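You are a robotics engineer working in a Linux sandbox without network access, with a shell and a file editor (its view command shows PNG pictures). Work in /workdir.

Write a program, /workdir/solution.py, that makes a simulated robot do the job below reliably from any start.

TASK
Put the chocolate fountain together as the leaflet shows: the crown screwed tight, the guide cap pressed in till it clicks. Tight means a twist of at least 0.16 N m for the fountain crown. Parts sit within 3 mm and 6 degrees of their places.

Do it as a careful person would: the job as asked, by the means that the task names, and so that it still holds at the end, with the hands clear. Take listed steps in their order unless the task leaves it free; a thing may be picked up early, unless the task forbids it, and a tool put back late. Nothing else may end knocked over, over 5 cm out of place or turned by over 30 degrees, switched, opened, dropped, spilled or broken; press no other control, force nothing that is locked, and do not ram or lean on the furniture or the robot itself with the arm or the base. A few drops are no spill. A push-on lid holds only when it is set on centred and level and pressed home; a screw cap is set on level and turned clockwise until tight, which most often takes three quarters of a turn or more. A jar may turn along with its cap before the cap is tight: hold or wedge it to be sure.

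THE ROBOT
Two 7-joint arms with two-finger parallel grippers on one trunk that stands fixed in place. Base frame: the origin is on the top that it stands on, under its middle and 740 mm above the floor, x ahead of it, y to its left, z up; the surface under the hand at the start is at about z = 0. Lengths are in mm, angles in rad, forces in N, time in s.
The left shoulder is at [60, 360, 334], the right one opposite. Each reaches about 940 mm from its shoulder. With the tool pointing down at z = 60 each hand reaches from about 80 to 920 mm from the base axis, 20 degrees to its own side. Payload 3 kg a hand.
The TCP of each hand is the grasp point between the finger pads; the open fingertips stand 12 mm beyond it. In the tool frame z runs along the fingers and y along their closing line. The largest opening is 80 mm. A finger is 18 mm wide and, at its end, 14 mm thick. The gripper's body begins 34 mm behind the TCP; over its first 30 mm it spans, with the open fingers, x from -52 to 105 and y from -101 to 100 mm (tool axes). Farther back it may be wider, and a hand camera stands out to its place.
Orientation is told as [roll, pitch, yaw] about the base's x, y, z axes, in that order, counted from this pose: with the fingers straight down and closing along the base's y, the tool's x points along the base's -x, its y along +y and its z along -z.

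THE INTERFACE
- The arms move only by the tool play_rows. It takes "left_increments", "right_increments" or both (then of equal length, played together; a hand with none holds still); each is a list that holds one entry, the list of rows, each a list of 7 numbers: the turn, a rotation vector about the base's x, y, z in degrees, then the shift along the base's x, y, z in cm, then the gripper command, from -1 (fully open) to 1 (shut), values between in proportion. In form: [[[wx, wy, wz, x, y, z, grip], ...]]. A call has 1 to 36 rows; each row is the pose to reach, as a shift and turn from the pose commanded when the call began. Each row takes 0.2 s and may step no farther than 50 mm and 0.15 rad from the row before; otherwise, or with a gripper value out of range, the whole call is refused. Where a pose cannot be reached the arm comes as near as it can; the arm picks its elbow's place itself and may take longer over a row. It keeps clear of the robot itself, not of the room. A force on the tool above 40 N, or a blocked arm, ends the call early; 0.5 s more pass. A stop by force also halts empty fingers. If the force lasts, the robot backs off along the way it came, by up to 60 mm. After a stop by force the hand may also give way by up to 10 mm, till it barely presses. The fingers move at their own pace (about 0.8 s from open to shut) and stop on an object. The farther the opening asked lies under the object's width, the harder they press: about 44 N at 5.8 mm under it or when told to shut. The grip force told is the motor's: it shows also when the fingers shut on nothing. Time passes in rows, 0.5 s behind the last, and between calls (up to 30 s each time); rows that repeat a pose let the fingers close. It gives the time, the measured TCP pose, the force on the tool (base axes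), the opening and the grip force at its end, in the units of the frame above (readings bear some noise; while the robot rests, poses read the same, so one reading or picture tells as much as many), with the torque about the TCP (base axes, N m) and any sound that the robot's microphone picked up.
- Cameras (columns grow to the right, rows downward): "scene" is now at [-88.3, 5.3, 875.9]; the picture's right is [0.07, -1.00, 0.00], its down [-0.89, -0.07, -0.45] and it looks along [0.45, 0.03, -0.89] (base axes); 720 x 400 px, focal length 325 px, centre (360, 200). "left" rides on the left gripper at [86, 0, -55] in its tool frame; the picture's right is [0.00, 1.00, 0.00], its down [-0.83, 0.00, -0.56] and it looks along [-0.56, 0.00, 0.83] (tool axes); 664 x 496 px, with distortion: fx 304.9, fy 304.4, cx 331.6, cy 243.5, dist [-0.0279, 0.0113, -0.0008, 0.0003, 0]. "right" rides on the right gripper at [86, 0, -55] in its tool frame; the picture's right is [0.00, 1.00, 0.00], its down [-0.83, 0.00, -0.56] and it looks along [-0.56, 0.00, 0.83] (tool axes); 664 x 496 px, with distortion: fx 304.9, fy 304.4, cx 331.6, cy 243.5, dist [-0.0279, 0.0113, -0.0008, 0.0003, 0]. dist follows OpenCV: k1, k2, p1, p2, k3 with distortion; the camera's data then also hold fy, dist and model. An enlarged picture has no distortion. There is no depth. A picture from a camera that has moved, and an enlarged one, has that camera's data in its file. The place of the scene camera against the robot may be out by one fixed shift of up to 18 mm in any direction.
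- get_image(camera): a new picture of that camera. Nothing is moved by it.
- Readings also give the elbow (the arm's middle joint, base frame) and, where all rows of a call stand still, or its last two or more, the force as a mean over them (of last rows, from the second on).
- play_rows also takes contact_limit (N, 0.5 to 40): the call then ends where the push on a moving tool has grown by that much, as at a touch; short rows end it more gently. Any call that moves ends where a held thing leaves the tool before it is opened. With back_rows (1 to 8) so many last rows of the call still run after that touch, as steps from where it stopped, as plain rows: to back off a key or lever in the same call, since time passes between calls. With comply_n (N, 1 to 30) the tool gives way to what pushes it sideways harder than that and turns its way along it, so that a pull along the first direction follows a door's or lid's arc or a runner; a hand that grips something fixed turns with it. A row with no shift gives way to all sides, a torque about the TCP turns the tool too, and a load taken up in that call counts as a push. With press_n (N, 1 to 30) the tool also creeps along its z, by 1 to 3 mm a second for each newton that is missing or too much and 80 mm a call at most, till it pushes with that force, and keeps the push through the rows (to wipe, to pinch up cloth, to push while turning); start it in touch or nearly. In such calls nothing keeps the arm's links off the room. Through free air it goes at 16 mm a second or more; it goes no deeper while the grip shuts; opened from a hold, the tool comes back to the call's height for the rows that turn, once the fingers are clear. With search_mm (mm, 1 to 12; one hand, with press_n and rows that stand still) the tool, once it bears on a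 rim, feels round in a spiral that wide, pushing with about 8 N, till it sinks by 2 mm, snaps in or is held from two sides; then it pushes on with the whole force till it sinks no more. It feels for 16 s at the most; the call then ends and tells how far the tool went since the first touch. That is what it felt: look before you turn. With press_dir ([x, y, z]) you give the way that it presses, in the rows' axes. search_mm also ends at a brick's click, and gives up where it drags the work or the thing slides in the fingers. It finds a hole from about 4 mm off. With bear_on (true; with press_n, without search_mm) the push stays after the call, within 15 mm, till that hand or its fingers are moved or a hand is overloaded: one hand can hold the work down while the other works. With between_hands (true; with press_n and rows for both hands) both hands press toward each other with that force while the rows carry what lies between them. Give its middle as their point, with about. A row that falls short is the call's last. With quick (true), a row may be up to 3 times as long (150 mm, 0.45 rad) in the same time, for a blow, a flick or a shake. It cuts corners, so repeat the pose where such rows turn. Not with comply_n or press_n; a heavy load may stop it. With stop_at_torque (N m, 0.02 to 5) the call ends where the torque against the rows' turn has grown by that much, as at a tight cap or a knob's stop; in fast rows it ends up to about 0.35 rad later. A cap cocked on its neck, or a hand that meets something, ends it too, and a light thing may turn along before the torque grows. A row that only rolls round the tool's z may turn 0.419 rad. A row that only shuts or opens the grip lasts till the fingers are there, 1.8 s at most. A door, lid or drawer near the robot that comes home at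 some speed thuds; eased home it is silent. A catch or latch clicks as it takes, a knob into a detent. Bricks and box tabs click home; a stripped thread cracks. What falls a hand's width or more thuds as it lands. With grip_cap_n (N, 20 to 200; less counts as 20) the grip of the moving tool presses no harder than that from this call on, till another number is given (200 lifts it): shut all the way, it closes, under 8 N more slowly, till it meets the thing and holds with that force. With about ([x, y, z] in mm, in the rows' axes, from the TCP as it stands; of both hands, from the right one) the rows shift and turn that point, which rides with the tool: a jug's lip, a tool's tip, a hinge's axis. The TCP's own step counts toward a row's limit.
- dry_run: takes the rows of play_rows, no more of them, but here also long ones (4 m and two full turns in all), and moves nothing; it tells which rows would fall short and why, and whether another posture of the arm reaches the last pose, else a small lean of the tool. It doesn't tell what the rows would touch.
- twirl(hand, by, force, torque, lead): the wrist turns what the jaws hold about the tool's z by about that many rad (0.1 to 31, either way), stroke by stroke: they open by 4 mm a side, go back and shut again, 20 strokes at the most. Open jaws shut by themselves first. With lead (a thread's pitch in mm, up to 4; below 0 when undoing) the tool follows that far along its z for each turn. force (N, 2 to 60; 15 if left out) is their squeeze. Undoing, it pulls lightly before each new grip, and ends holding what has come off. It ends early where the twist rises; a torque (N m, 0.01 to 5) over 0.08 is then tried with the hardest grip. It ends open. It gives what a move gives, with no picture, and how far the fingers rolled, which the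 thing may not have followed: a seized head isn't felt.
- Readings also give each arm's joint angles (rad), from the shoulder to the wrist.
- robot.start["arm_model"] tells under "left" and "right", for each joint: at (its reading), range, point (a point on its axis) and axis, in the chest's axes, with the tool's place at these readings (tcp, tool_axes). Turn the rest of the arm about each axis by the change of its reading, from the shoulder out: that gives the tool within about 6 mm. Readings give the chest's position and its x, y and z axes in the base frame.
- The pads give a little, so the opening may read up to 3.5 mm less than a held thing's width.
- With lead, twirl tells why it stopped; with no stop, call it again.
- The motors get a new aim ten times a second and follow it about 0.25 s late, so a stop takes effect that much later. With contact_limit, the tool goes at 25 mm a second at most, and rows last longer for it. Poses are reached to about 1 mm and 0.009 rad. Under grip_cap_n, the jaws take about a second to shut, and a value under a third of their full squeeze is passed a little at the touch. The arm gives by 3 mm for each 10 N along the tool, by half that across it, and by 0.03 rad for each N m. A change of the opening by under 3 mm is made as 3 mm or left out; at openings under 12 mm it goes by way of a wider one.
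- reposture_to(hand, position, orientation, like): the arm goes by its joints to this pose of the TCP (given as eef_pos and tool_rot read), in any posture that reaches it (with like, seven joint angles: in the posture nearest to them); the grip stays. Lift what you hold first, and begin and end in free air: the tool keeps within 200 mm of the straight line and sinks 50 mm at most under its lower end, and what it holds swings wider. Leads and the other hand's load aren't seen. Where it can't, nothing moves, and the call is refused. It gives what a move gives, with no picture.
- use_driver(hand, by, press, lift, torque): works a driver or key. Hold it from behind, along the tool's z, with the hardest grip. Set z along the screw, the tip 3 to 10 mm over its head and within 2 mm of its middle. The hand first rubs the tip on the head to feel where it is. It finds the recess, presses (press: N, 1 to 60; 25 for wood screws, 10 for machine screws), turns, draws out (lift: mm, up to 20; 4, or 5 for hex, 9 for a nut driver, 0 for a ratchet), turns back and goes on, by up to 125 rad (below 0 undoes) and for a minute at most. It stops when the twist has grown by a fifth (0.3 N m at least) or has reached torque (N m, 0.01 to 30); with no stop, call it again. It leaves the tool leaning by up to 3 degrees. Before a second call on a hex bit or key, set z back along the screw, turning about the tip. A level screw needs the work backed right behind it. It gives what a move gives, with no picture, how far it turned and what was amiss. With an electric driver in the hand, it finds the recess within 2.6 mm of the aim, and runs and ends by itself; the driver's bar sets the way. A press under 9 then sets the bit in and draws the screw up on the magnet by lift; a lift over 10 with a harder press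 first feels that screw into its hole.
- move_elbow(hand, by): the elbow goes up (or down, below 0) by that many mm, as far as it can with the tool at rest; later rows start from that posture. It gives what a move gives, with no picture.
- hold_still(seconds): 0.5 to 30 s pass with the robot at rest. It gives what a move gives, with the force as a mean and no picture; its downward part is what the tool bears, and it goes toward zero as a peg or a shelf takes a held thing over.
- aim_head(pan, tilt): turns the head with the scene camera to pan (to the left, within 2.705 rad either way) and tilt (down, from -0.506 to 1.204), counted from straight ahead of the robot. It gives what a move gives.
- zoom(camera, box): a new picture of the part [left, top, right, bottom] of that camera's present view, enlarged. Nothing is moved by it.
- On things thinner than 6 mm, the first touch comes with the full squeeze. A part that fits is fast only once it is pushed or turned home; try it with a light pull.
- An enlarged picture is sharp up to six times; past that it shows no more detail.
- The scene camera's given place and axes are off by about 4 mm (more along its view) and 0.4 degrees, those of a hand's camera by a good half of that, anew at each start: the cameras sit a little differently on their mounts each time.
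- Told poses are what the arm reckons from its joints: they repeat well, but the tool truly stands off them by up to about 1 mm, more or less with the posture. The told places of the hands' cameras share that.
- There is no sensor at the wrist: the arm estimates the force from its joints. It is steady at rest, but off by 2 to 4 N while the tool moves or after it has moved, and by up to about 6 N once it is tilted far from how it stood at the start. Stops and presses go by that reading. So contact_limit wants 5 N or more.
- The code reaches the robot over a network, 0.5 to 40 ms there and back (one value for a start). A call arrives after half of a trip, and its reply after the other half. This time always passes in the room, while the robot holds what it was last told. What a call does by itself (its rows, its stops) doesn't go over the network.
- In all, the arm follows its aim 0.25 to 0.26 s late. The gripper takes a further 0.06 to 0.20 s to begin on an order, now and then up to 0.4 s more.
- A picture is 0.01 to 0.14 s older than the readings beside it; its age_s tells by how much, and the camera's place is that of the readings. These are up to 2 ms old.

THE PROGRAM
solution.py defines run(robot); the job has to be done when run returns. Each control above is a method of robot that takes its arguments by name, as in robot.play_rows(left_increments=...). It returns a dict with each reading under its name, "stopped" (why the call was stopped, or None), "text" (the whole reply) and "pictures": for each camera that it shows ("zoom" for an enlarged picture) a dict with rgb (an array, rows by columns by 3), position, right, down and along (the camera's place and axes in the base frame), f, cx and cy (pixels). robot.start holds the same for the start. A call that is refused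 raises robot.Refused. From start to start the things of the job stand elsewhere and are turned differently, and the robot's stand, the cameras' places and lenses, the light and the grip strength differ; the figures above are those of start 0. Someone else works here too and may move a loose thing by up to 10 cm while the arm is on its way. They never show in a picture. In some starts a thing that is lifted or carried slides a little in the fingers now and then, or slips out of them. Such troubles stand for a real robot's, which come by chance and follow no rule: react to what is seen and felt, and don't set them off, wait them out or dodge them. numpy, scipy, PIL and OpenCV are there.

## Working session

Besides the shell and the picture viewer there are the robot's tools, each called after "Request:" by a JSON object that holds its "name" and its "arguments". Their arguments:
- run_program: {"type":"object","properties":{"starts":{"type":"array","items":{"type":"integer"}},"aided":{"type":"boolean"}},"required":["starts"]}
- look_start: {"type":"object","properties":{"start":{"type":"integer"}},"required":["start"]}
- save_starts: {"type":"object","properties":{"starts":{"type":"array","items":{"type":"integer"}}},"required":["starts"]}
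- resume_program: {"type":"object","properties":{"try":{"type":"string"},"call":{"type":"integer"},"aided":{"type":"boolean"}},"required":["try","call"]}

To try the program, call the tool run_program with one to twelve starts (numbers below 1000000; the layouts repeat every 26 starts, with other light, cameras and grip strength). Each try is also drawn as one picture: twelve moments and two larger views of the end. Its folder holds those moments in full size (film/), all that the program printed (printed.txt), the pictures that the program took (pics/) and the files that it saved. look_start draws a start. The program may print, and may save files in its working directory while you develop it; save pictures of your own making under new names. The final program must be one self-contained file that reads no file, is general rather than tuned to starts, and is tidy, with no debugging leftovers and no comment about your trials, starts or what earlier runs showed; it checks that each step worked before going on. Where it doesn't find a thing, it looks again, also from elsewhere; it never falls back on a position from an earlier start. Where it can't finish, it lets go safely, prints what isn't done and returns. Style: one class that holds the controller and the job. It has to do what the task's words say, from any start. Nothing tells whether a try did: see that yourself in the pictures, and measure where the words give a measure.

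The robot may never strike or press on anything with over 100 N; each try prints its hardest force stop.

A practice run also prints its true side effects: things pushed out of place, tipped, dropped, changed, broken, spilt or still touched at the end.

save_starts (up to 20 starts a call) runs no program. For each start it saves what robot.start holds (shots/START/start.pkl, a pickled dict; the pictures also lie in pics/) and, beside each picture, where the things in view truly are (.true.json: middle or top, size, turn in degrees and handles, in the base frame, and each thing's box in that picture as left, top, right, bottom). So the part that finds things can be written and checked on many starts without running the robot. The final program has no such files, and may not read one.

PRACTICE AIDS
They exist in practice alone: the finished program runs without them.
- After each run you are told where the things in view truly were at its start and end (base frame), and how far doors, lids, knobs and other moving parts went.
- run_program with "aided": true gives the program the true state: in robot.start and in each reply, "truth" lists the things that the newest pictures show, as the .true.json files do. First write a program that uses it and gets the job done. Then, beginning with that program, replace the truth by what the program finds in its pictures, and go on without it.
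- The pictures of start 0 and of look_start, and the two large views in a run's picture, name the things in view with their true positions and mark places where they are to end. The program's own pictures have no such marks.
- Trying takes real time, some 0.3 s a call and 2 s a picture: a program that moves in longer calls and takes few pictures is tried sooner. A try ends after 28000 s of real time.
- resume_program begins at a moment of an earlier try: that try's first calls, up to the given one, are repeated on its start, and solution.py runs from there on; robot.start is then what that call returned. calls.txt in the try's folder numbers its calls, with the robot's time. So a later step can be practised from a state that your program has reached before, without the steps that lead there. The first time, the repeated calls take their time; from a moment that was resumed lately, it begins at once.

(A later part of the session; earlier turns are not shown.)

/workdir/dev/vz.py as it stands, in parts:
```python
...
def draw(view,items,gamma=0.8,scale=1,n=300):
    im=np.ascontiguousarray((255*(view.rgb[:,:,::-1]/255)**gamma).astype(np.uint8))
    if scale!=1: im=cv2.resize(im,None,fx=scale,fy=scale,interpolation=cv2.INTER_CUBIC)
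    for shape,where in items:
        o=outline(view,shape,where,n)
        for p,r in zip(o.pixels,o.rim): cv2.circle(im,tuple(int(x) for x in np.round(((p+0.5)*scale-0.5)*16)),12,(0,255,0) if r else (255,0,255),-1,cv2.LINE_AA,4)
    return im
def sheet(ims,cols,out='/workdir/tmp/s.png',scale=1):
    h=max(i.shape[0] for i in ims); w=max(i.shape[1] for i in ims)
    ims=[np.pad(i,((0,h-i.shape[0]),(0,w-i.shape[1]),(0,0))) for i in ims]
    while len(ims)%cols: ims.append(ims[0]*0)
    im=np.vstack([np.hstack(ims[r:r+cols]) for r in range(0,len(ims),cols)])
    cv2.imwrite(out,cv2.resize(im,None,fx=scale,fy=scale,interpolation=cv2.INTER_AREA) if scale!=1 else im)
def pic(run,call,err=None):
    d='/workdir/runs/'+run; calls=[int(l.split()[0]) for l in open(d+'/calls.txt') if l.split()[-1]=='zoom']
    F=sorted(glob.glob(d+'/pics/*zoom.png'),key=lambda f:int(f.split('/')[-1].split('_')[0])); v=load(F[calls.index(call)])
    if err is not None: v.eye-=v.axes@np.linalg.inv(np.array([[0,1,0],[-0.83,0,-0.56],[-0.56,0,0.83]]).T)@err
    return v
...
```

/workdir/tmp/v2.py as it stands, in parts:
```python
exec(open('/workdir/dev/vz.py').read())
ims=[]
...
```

Request:
{"name": "run_program", "arguments": {"starts": [520,521,522,523,524,525,526,527,528,529]}}

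```text
start 520: the program ran to its end; ended at 608 s after 342 calls; force stops 0; side effects: none; picture: runs/050_start520/film.png
truly, at the start (base frame, mm): fountain base middle [441.0, -29.0, 55.0], turned 135.0 degrees; drive coupling middle [553.0, 68.0, 25.0], turned -145.0 degrees; white auger middle [539.0, -213.0, 77.0], turned 135.0 degrees; riser tube middle [670.0, -193.0, 86.0], turned -50.0 degrees; large tier middle [135.0, 162.0, 30.0], turned -96.0 degrees; black spacer middle [667.0, -367.0, 18.0], turned 53.0 degrees; middle tier middle [278.0, 42.0, 30.0], turned 135.0 degrees; black spacer middle [473.0, -197.0, 22.0], turned 114.0 degrees; small tier middle [401.0, 148.0, 30.0], turned 156.0 degrees; fountain crown middle [300.0, 205.0, 25.0], turned 135.0 degrees; guide cap middle [260.0, 257.0, 27.0], turned 61.0 degrees; fountain leaflet middle [284.0, -295.0, 133.0], turned 140.0 degrees; fountain board middle [448.0, -22.0, 12.0], turned 135.0 degrees
truly, at the end (base frame, mm): fountain base middle [441.0, -29.0, 55.0], turned 135.0 degrees; drive coupling middle [441.0, -29.0, 97.0], turned 135.0 degrees; riser tube middle [441.0, -29.0, 146.0], turned -151.0 degrees; large tier middle [441.0, -29.0, 116.0], turned 101.0 degrees; black spacer middle [441.0, -29.0, 182.0], turned -146.0 degrees; middle tier middle [441.0, -30.0, 154.0], turned 128.0 degrees; small tier middle [441.0, -29.0, 192.0], turned -148.0 degrees; fountain crown middle [441.0, -29.0, 224.0], turned -6.0 degrees; guide cap middle [441.0, -29.0, 237.0], turned 28.0 degrees
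Trying again: the auger slipped out.
Trying again: the large tier slipped out.
Trying again: the small tier slipped out.
The fountain is together: the crown is tight and the cap has clicked.

start 521: the program ran to its end; ended at 561 s after 322 calls; force stops 1, the hardest at 40 N; side effects: none; picture: runs/050_start521/film.png
truly, at the start (base frame, mm): fountain base middle [442.0, -70.0, 55.0], turned -169.0 degrees; drive coupling middle [617.0, -57.0, 25.0], turned -62.0 degrees; white auger middle [431.0, -259.0, 77.0], turned 89.0 degrees; riser tube middle [386.0, -368.0, 86.0], turned 125.0 degrees; large tier middle [432.0, 296.0, 30.0], turned -74.0 degrees; black spacer middle [554.0, -379.0, 22.0], turned 39.0 degrees; middle tier middle [435.0, 106.0, 30.0], turned 89.0 degrees; black spacer middle [629.0, -321.0, 22.0], turned 163.0 degrees; small tier middle [623.0, 90.0, 30.0], turned -174.0 degrees; fountain crown middle [561.0, 192.0, 25.0], turned -67.0 degrees; guide cap middle [555.0, 283.0, 27.0], turned 89.0 degrees; fountain board middle [506.0, -60.0, 12.0], turned 89.0 degrees; fountain leaflet middle [195.0, -70.0, 133.0], turned 89.0 degrees
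truly, at the end (base frame, mm): fountain base middle [442.0, -70.0, 55.0], turned -169.0 degrees; drive coupling middle [442.0, -70.0, 97.0], turned -78.0 degrees; large tier middle [442.0, -69.0, 116.0], turned 66.0 degrees; middle tier middle [441.0, -70.0, 154.0], turned 179.0 degrees; black spacer middle [442.0, -69.0, 182.0], turned -123.0 degrees; small tier middle [442.0, -69.0, 192.0], turned -154.0 degrees; fountain crown middle [442.0, -70.0, 224.0], turned 101.0 degrees; guide cap middle [442.0, -70.0, 237.0], turned 41.0 degrees
Trying again: the guide cap is not where it was.
The fountain is together: the crown is tight and the cap has clicked.

start 522: the program ran to its end; ended at 586 s after 318 calls; force stops 1, the hardest at 40 N; side effects: none; picture: runs/050_start522/film.png
truly, at the start (base frame, mm): fountain base middle [448.0, -23.0, 55.0], turned 87.0 degrees; drive coupling middle [639.0, -58.0, 25.0], turned -56.0 degrees; white auger middle [435.0, -230.0, 77.0], turned 90.0 degrees; riser tube middle [379.0, -304.0, 86.0], turned 107.0 degrees; large tier middle [413.0, 276.0, 30.0], turned 15.0 degrees; black spacer middle [588.0, -384.0, 22.0], turned 113.0 degrees; middle tier middle [440.0, 129.0, 30.0], turned 4.0 degrees; black spacer middle [453.0, -156.0, 22.0], turned -81.0 degrees; small tier middle [641.0, 59.0, 30.0], turned 64.0 degrees; fountain crown middle [560.0, 235.0, 25.0], turned 90.0 degrees; guide cap middle [572.0, 305.0, 27.0], turned -92.0 degrees; fountain board middle [505.0, -30.0, 12.0], turned 90.0 degrees
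truly, at the end (base frame, mm): fountain base middle [448.0, -23.0, 55.0], turned 87.0 degrees; drive coupling middle [448.0, -23.0, 97.0], turned -93.0 degrees; large tier middle [449.0, -24.0, 116.0], turned -172.0 degrees; black spacer middle [448.0, -23.0, 182.0], turned -176.0 degrees; middle tier middle [448.0, -24.0, 154.0], turned 157.0 degrees; small tier middle [448.0, -23.0, 192.0], turned 92.0 degrees; fountain crown middle [448.0, -23.0, 224.0], turned -102.0 degrees; guide cap middle [448.0, -23.0, 237.0], turned -132.0 degrees
The fountain is together: the crown is tight and the cap has clicked.

start 523: the program ran to its end; ended at 552 s after 318 calls; force stops 0; side effects: none; picture: runs/050_start523/film.png
truly, at the start (base frame, mm): fountain base middle [475.0, -59.0, 55.0], turned -91.0 degrees; drive coupling middle [604.0, -58.0, 25.0], turned -8.0 degrees; white auger middle [444.0, -244.0, 77.0], turned 91.0 degrees; riser tube middle [408.0, -317.0, 86.0], turned 163.0 degrees; large tier middle [437.0, 256.0, 30.0], turned 91.0 degrees; black spacer middle [624.0, -183.0, 22.0], turned -151.0 degrees; middle tier middle [400.0, 124.0, 30.0], turned 85.0 degrees; black spacer middle [442.0, -408.0, 22.0], turned 95.0 degrees; small tier middle [618.0, 97.0, 30.0], turned -71.0 degrees; fountain crown middle [538.0, 217.0, 25.0], turned -11.0 degrees; guide cap middle [536.0, 288.0, 27.0], turned 175.0 degrees; fountain board middle [509.0, -42.0, 12.0], turned 91.0 degrees; fountain leaflet middle [193.0, -37.0, 133.0], turned 86.0 degrees
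truly, at the end (base frame, mm): fountain base middle [476.0, -59.0, 55.0], turned -91.0 degrees; drive coupling middle [476.0, -59.0, 97.0], turned 0.0 degrees; large tier middle [475.0, -59.0, 116.0], turned -102.0 degrees; black spacer middle [475.0, -58.0, 182.0], turned -81.0 degrees; middle tier middle [476.0, -60.0, 154.0], turned 40.0 degrees; small tier middle [475.0, -58.0, 192.0], turned -23.0 degrees; fountain crown middle [475.0, -59.0, 224.0], turned -150.0 degrees; guide cap middle [475.0, -59.0, 237.0], turned 131.0 degrees
The fountain is together: the crown is tight and the cap has clicked.

start 524: the program ran to its end; ended at 611 s after 348 calls; force stops 0; side effects: none; picture: runs/050_start524/film.png
truly, at the start (base frame, mm): fountain base middle [495.0, -30.0, 55.0], turned 90.0 degrees; drive coupling middle [555.0, -165.0, 25.0], turned 90.0 degrees; white auger middle [435.0, -230.0, 77.0], turned 90.0 degrees; riser tube middle [465.0, -390.0, 86.0], turned 175.0 degrees; large tier middle [424.0, 319.0, 30.0], turned -103.0 degrees; black spacer middle [629.0, -183.0, 22.0], turned -45.0 degrees; middle tier middle [430.0, 135.0, 30.0], turned 90.0 degrees; black spacer middle [388.0, -192.0, 22.0], turned -84.0 degrees; small tier middle [589.0, 156.0, 30.0], turned 93.0 degrees; fountain crown middle [560.0, 235.0, 25.0], turned 90.0 degrees; guide cap middle [547.0, 334.0, 27.0], turned 98.0 degrees; fountain board middle [505.0, -30.0, 12.0], turned 90.0 degrees; fountain leaflet middle [221.0, -65.0, 133.0], turned 90.0 degrees
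truly, at the end (base frame, mm): fountain base middle [495.0, -30.0, 55.0], turned 90.0 degrees; large tier middle [496.0, -29.0, 116.0], turned -65.0 degrees; black spacer middle [496.0, -30.0, 182.0], turned 97.0 degrees; middle tier middle [496.0, -29.0, 154.0], turned -44.0 degrees; small tier middle [496.0, -30.0, 192.0], turned -174.0 degrees; fountain crown middle [496.0, -30.0, 224.0], turned 124.0 degrees; guide cap middle [496.0, -30.0, 237.0], turned 51.0 degrees
The fountain is together: the crown is tight and the cap has clicked.

start 525: the program ran to its end; ended at 572 s after 317 calls; force stops 0; side effects: none; picture: runs/050_start525/film.png
truly, at the start (base frame, mm): fountain base middle [501.0, -14.0, 55.0], turned 91.0 degrees; drive coupling middle [627.0, -123.0, 25.0], turned 108.0 degrees; white auger middle [446.0, -216.0, 77.0], turned 91.0 degrees; riser tube middle [434.0, -388.0, 86.0], turned 159.0 degrees; large tier middle [424.0, 342.0, 30.0], turned 88.0 degrees; black spacer middle [417.0, -260.0, 22.0], turned -178.0 degrees; middle tier middle [654.0, 111.0, 30.0], turned -79.0 degrees; black spacer middle [377.0, -89.0, 22.0], turned 46.0 degrees; small tier middle [664.0, 247.0, 27.0], turned -125.0 degrees; fountain crown middle [561.0, 265.0, 25.0], turned 91.0 degrees; guide cap middle [464.0, 182.0, 27.0], turned -171.0 degrees; fountain board middle [511.0, -14.0, 12.0], turned 91.0 degrees; fountain leaflet middle [217.0, -1.0, 133.0], turned 84.0 degrees
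truly, at the end (base frame, mm): fountain base middle [501.0, -14.0, 55.0], turned 91.0 degrees; drive coupling middle [501.0, -14.0, 97.0], turned 92.0 degrees; large tier middle [501.0, -15.0, 116.0], turned -95.0 degrees; middle tier middle [500.0, -15.0, 154.0], turned 69.0 degrees; black spacer middle [500.0, -15.0, 182.0], turned 100.0 degrees; small tier middle [500.0, -15.0, 192.0], turned -142.0 degrees; fountain crown middle [501.0, -15.0, 224.0], turned -98.0 degrees; guide cap middle [501.0, -15.0, 237.0], turned 168.0 degrees
The fountain is together: the crown is tight and the cap has clicked.

start 526: the program ran to its end; ended at 687 s after 392 calls; force stops 0; side effects: none; picture: runs/050_start526/film.png
truly, at the start (base frame, mm): fountain base middle [504.0, -29.0, 55.0], turned 89.0 degrees; drive coupling middle [621.0, -73.0, 25.0], turned -68.0 degrees; white auger middle [441.0, -228.0, 77.0], turned 89.0 degrees; riser tube middle [498.0, -214.0, 86.0], turned -97.0 degrees; large tier middle [453.0, 329.0, 30.0], turned 13.0 degrees; black spacer middle [384.0, -28.0, 22.0], turned -80.0 degrees; middle tier middle [441.0, 137.0, 30.0], turned 89.0 degrees; black spacer middle [592.0, -380.0, 22.0], turned 70.0 degrees; small tier middle [646.0, 188.0, 30.0], turned -89.0 degrees; fountain crown middle [557.0, 173.0, 25.0], turned -28.0 degrees; guide cap middle [559.0, 316.0, 27.0], turned 89.0 degrees; fountain board middle [514.0, -29.0, 12.0], turned 89.0 degrees
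truly, at the end (base frame, mm): fountain base middle [504.0, -29.0, 55.0], turned 89.0 degrees; drive coupling middle [504.0, -29.0, 97.0], turned -90.0 degrees; large tier middle [504.0, -29.0, 116.0], turned -142.0 degrees; black spacer middle [504.0, -30.0, 182.0], turned -71.0 degrees; middle tier middle [504.0, -30.0, 154.0], turned 111.0 degrees; small tier middle [504.0, -30.0, 192.0], turned -43.0 degrees; fountain crown middle [504.0, -29.0, 224.0], turned -170.0 degrees; guide cap middle [504.0, -29.0, 237.0], turned 49.0 degrees
Trying again: the riser tube slipped out.
Trying again: the middle tier slipped out.
The fountain is together: the crown is tight and the cap has clicked.

start 527: the program ran to its end; ended at 625 s after 329 calls; force stops 0; side effects: none; picture: runs/050_start527/film.png
truly, at the start (base frame, mm): fountain base middle [499.0, -25.0, 55.0], turned 91.0 degrees; drive coupling middle [642.0, 23.0, 25.0], turned -129.0 degrees; white auger middle [443.0, -227.0, 77.0], turned 91.0 degrees; riser tube middle [657.0, -122.0, 86.0], turned -90.0 degrees; large tier middle [410.0, 310.0, 30.0], turned 20.0 degrees; black spacer middle [586.0, -178.0, 22.0], turned -100.0 degrees; middle tier middle [431.0, 138.0, 30.0], turned 91.0 degrees; black spacer middle [577.0, -256.0, 22.0], turned -162.0 degrees; small tier middle [647.0, 236.0, 30.0], turned 94.0 degrees; fountain crown middle [541.0, 223.0, 25.0], turned 173.0 degrees; guide cap middle [564.0, 291.0, 27.0], turned -134.0 degrees; fountain board middle [509.0, -25.0, 12.0], turned 91.0 degrees; fountain leaflet middle [198.0, -14.0, 133.0], turned 82.0 degrees
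truly, at the end (base frame, mm): fountain base middle [500.0, -26.0, 55.0], turned 91.0 degrees; drive coupling middle [499.0, -25.0, 97.0], turned -89.0 degrees; large tier middle [500.0, -26.0, 116.0], turned -154.0 degrees; black spacer middle [500.0, -26.0, 182.0], turned -36.0 degrees; middle tier middle [500.0, -26.0, 154.0], turned 51.0 degrees; small tier middle [500.0, -26.0, 192.0], turned 113.0 degrees; fountain crown middle [500.0, -26.0, 224.0], turned 4.0 degrees; guide cap middle [500.0, -26.0, 237.0], turned -168.0 degrees
Trying again: the large tier is not where it was.
Trying again: the middle tier is not where it was.
Trying again: the riser tube is not where it was.
Trying again: the crown did not keep still.
The fountain is together: the crown is tight and the cap has clicked.

start 528: the program ran to its end; ended at 568 s after 325 calls; force stops 0; side effects: none; picture: runs/050_start528/film.png
truly, at the start (base frame, mm): fountain base middle [474.0, -49.0, 55.0], turned 84.0 degrees; drive coupling middle [641.0, -63.0, 25.0], turned -41.0 degrees; white auger middle [434.0, -228.0, 77.0], turned 90.0 degrees; riser tube middle [612.0, -232.0, 86.0], turned 161.0 degrees; large tier middle [434.0, 307.0, 30.0], turned -56.0 degrees; black spacer middle [475.0, -297.0, 22.0], turned -175.0 degrees; middle tier middle [431.0, 137.0, 30.0], turned 90.0 degrees; black spacer middle [589.0, -368.0, 22.0], turned -50.0 degrees; small tier middle [644.0, 79.0, 30.0], turned -103.0 degrees; fountain crown middle [562.0, 237.0, 25.0], turned 90.0 degrees; guide cap middle [558.0, 302.0, 27.0], turned 58.0 degrees; fountain board middle [505.0, -28.0, 12.0], turned 90.0 degrees
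truly, at the end (base frame, mm): fountain base middle [474.0, -49.0, 55.0], turned 84.0 degrees; drive coupling middle [474.0, -49.0, 97.0], turned -95.0 degrees; large tier middle [474.0, -49.0, 116.0], turned 46.0 degrees; middle tier middle [474.0, -49.0, 154.0], turned 77.0 degrees; black spacer middle [474.0, -49.0, 182.0], turned -14.0 degrees; small tier middle [474.0, -49.0, 192.0], turned -136.0 degrees; fountain crown middle [474.0, -49.0, 224.0], turned -174.0 degrees; guide cap middle [474.0, -49.0, 237.0], turned 21.0 degrees
Trying again: the spacer is not where it was.
The fountain is together: the crown is tight and the cap has clicked.

start 529: the program ran to its end; ended at 612 s after 340 calls; force stops 0; side effects: none; picture: runs/050_start529/film.png
truly, at the start (base frame, mm): fountain base middle [437.0, -47.0, 55.0], turned 94.0 degrees; drive coupling middle [578.0, -154.0, 25.0], turned -155.0 degrees; white auger middle [435.0, -230.0, 77.0], turned 90.0 degrees; riser tube middle [473.0, -333.0, 86.0], turned 69.0 degrees; large tier middle [408.0, 344.0, 30.0], turned -74.0 degrees; black spacer middle [617.0, -249.0, 22.0], turned -138.0 degrees; middle tier middle [654.0, 229.0, 30.0], turned 5.0 degrees; black spacer middle [489.0, -429.0, 18.0], turned 18.0 degrees; small tier middle [408.0, 119.0, 30.0], turned 49.0 degrees; fountain crown middle [545.0, 250.0, 25.0], turned 1.0 degrees; guide cap middle [545.0, 315.0, 27.0], turned 90.0 degrees; fountain board middle [505.0, -30.0, 12.0], turned 90.0 degrees; fountain leaflet middle [207.0, -36.0, 133.0], turned 91.0 degrees
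truly, at the end (base frame, mm): fountain base middle [437.0, -47.0, 55.0], turned 94.0 degrees; drive coupling middle [438.0, -47.0, 97.0], turned -176.0 degrees; large tier middle [438.0, -47.0, 116.0], turned 142.0 degrees; black spacer middle [437.0, -47.0, 144.0], turned 67.0 degrees; middle tier middle [437.0, -47.0, 154.0], turned 127.0 degrees; black spacer middle [437.0, -47.0, 182.0], turned -24.0 degrees; small tier middle [437.0, -47.0, 192.0], turned -56.0 degrees; fountain crown middle [438.0, -47.0, 224.0], turned -136.0 degrees; guide cap middle [438.0, -47.0, 237.0], turned 43.0 degrees
The fountain is together: the crown is tight and the cap has clicked.
```

```bash
cd /workdir && export OMP_NUM_THREADS=1; cmp solution.py runs/050_start520/solution.py && echo same; cat > tmp/v3.py <<'E'
exec(open('/workdir/dev/vz.py').read())
ims=[]
for back in (4,1):
  for s in range(520,530):
    run=f'050_start{s}'; Zs=[int(l.split()[0]) for l in open(f'/workdir/runs/{run}/calls.txt') if l.split()[-1]=='zoom']
    v=pic(run,Zs[-back]); im=draw(v,[],gamma=0.7); cv2.putText(im,f'{s}:{Zs[-back]}',(10,45),0,1.4,(0,0,255),3); ims.append(im)
sheet(ims,5,scale=0.48)
E
python tmp/v3.py
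python - <<'E'
import cv2,numpy as np
ims=[]
for s in range(520,530):
    im=cv2.imread(f'/workdir/runs/050_start{s}/film.png'); t=im[380:600,960:1280].copy(); t=cv2.resize(t[30:210],None,fx=1.25,fy=1.25); cv2.putText(t,str(s),(5,25),0,0.8,(0,0,255),2); ims.append(t)
ims+= [ims[0]*0]*2
cv2.imwrite('/workdir/tmp/ends.png',np.vstack([np.hstack(ims[r:r+4]) for r in (0,4,8)]))
E
```

```text
same
```

View /workdir/tmp/s.png

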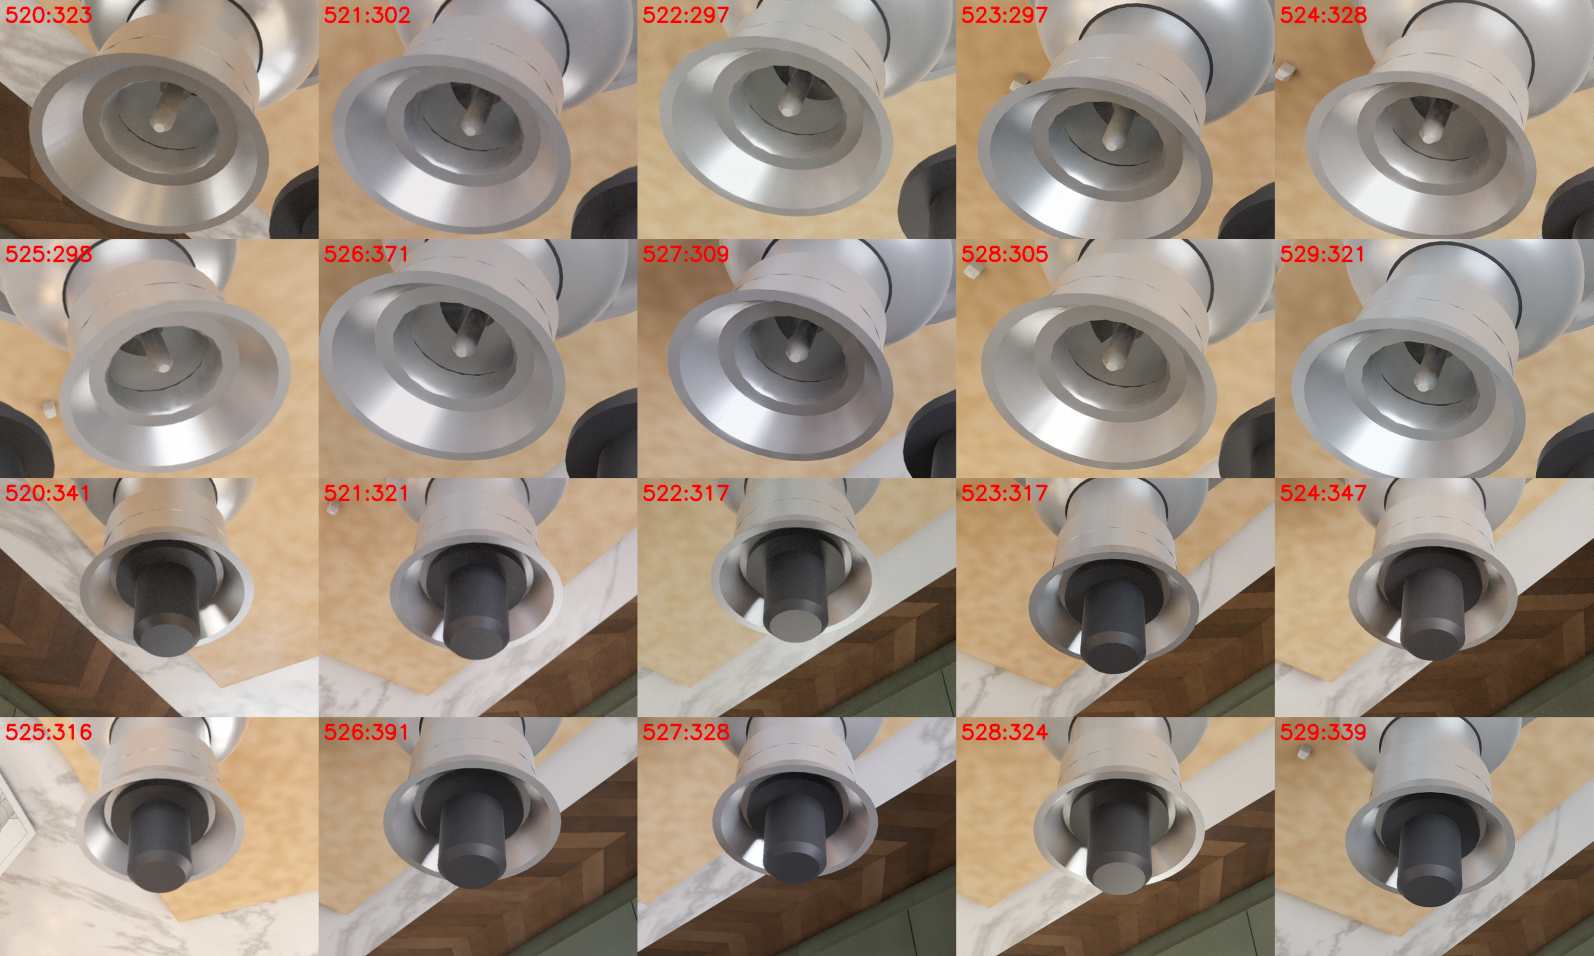

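View /workdir/tmp/ends.png

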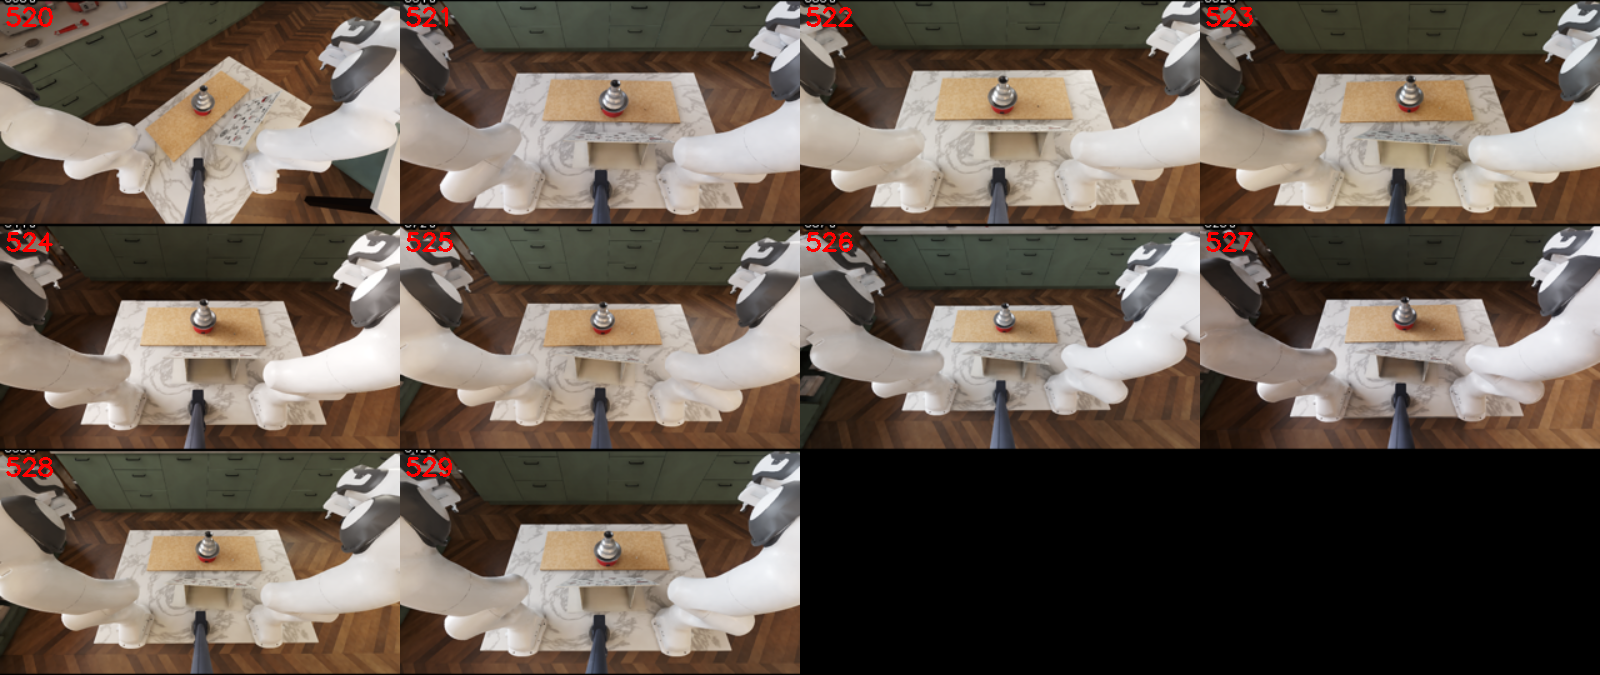

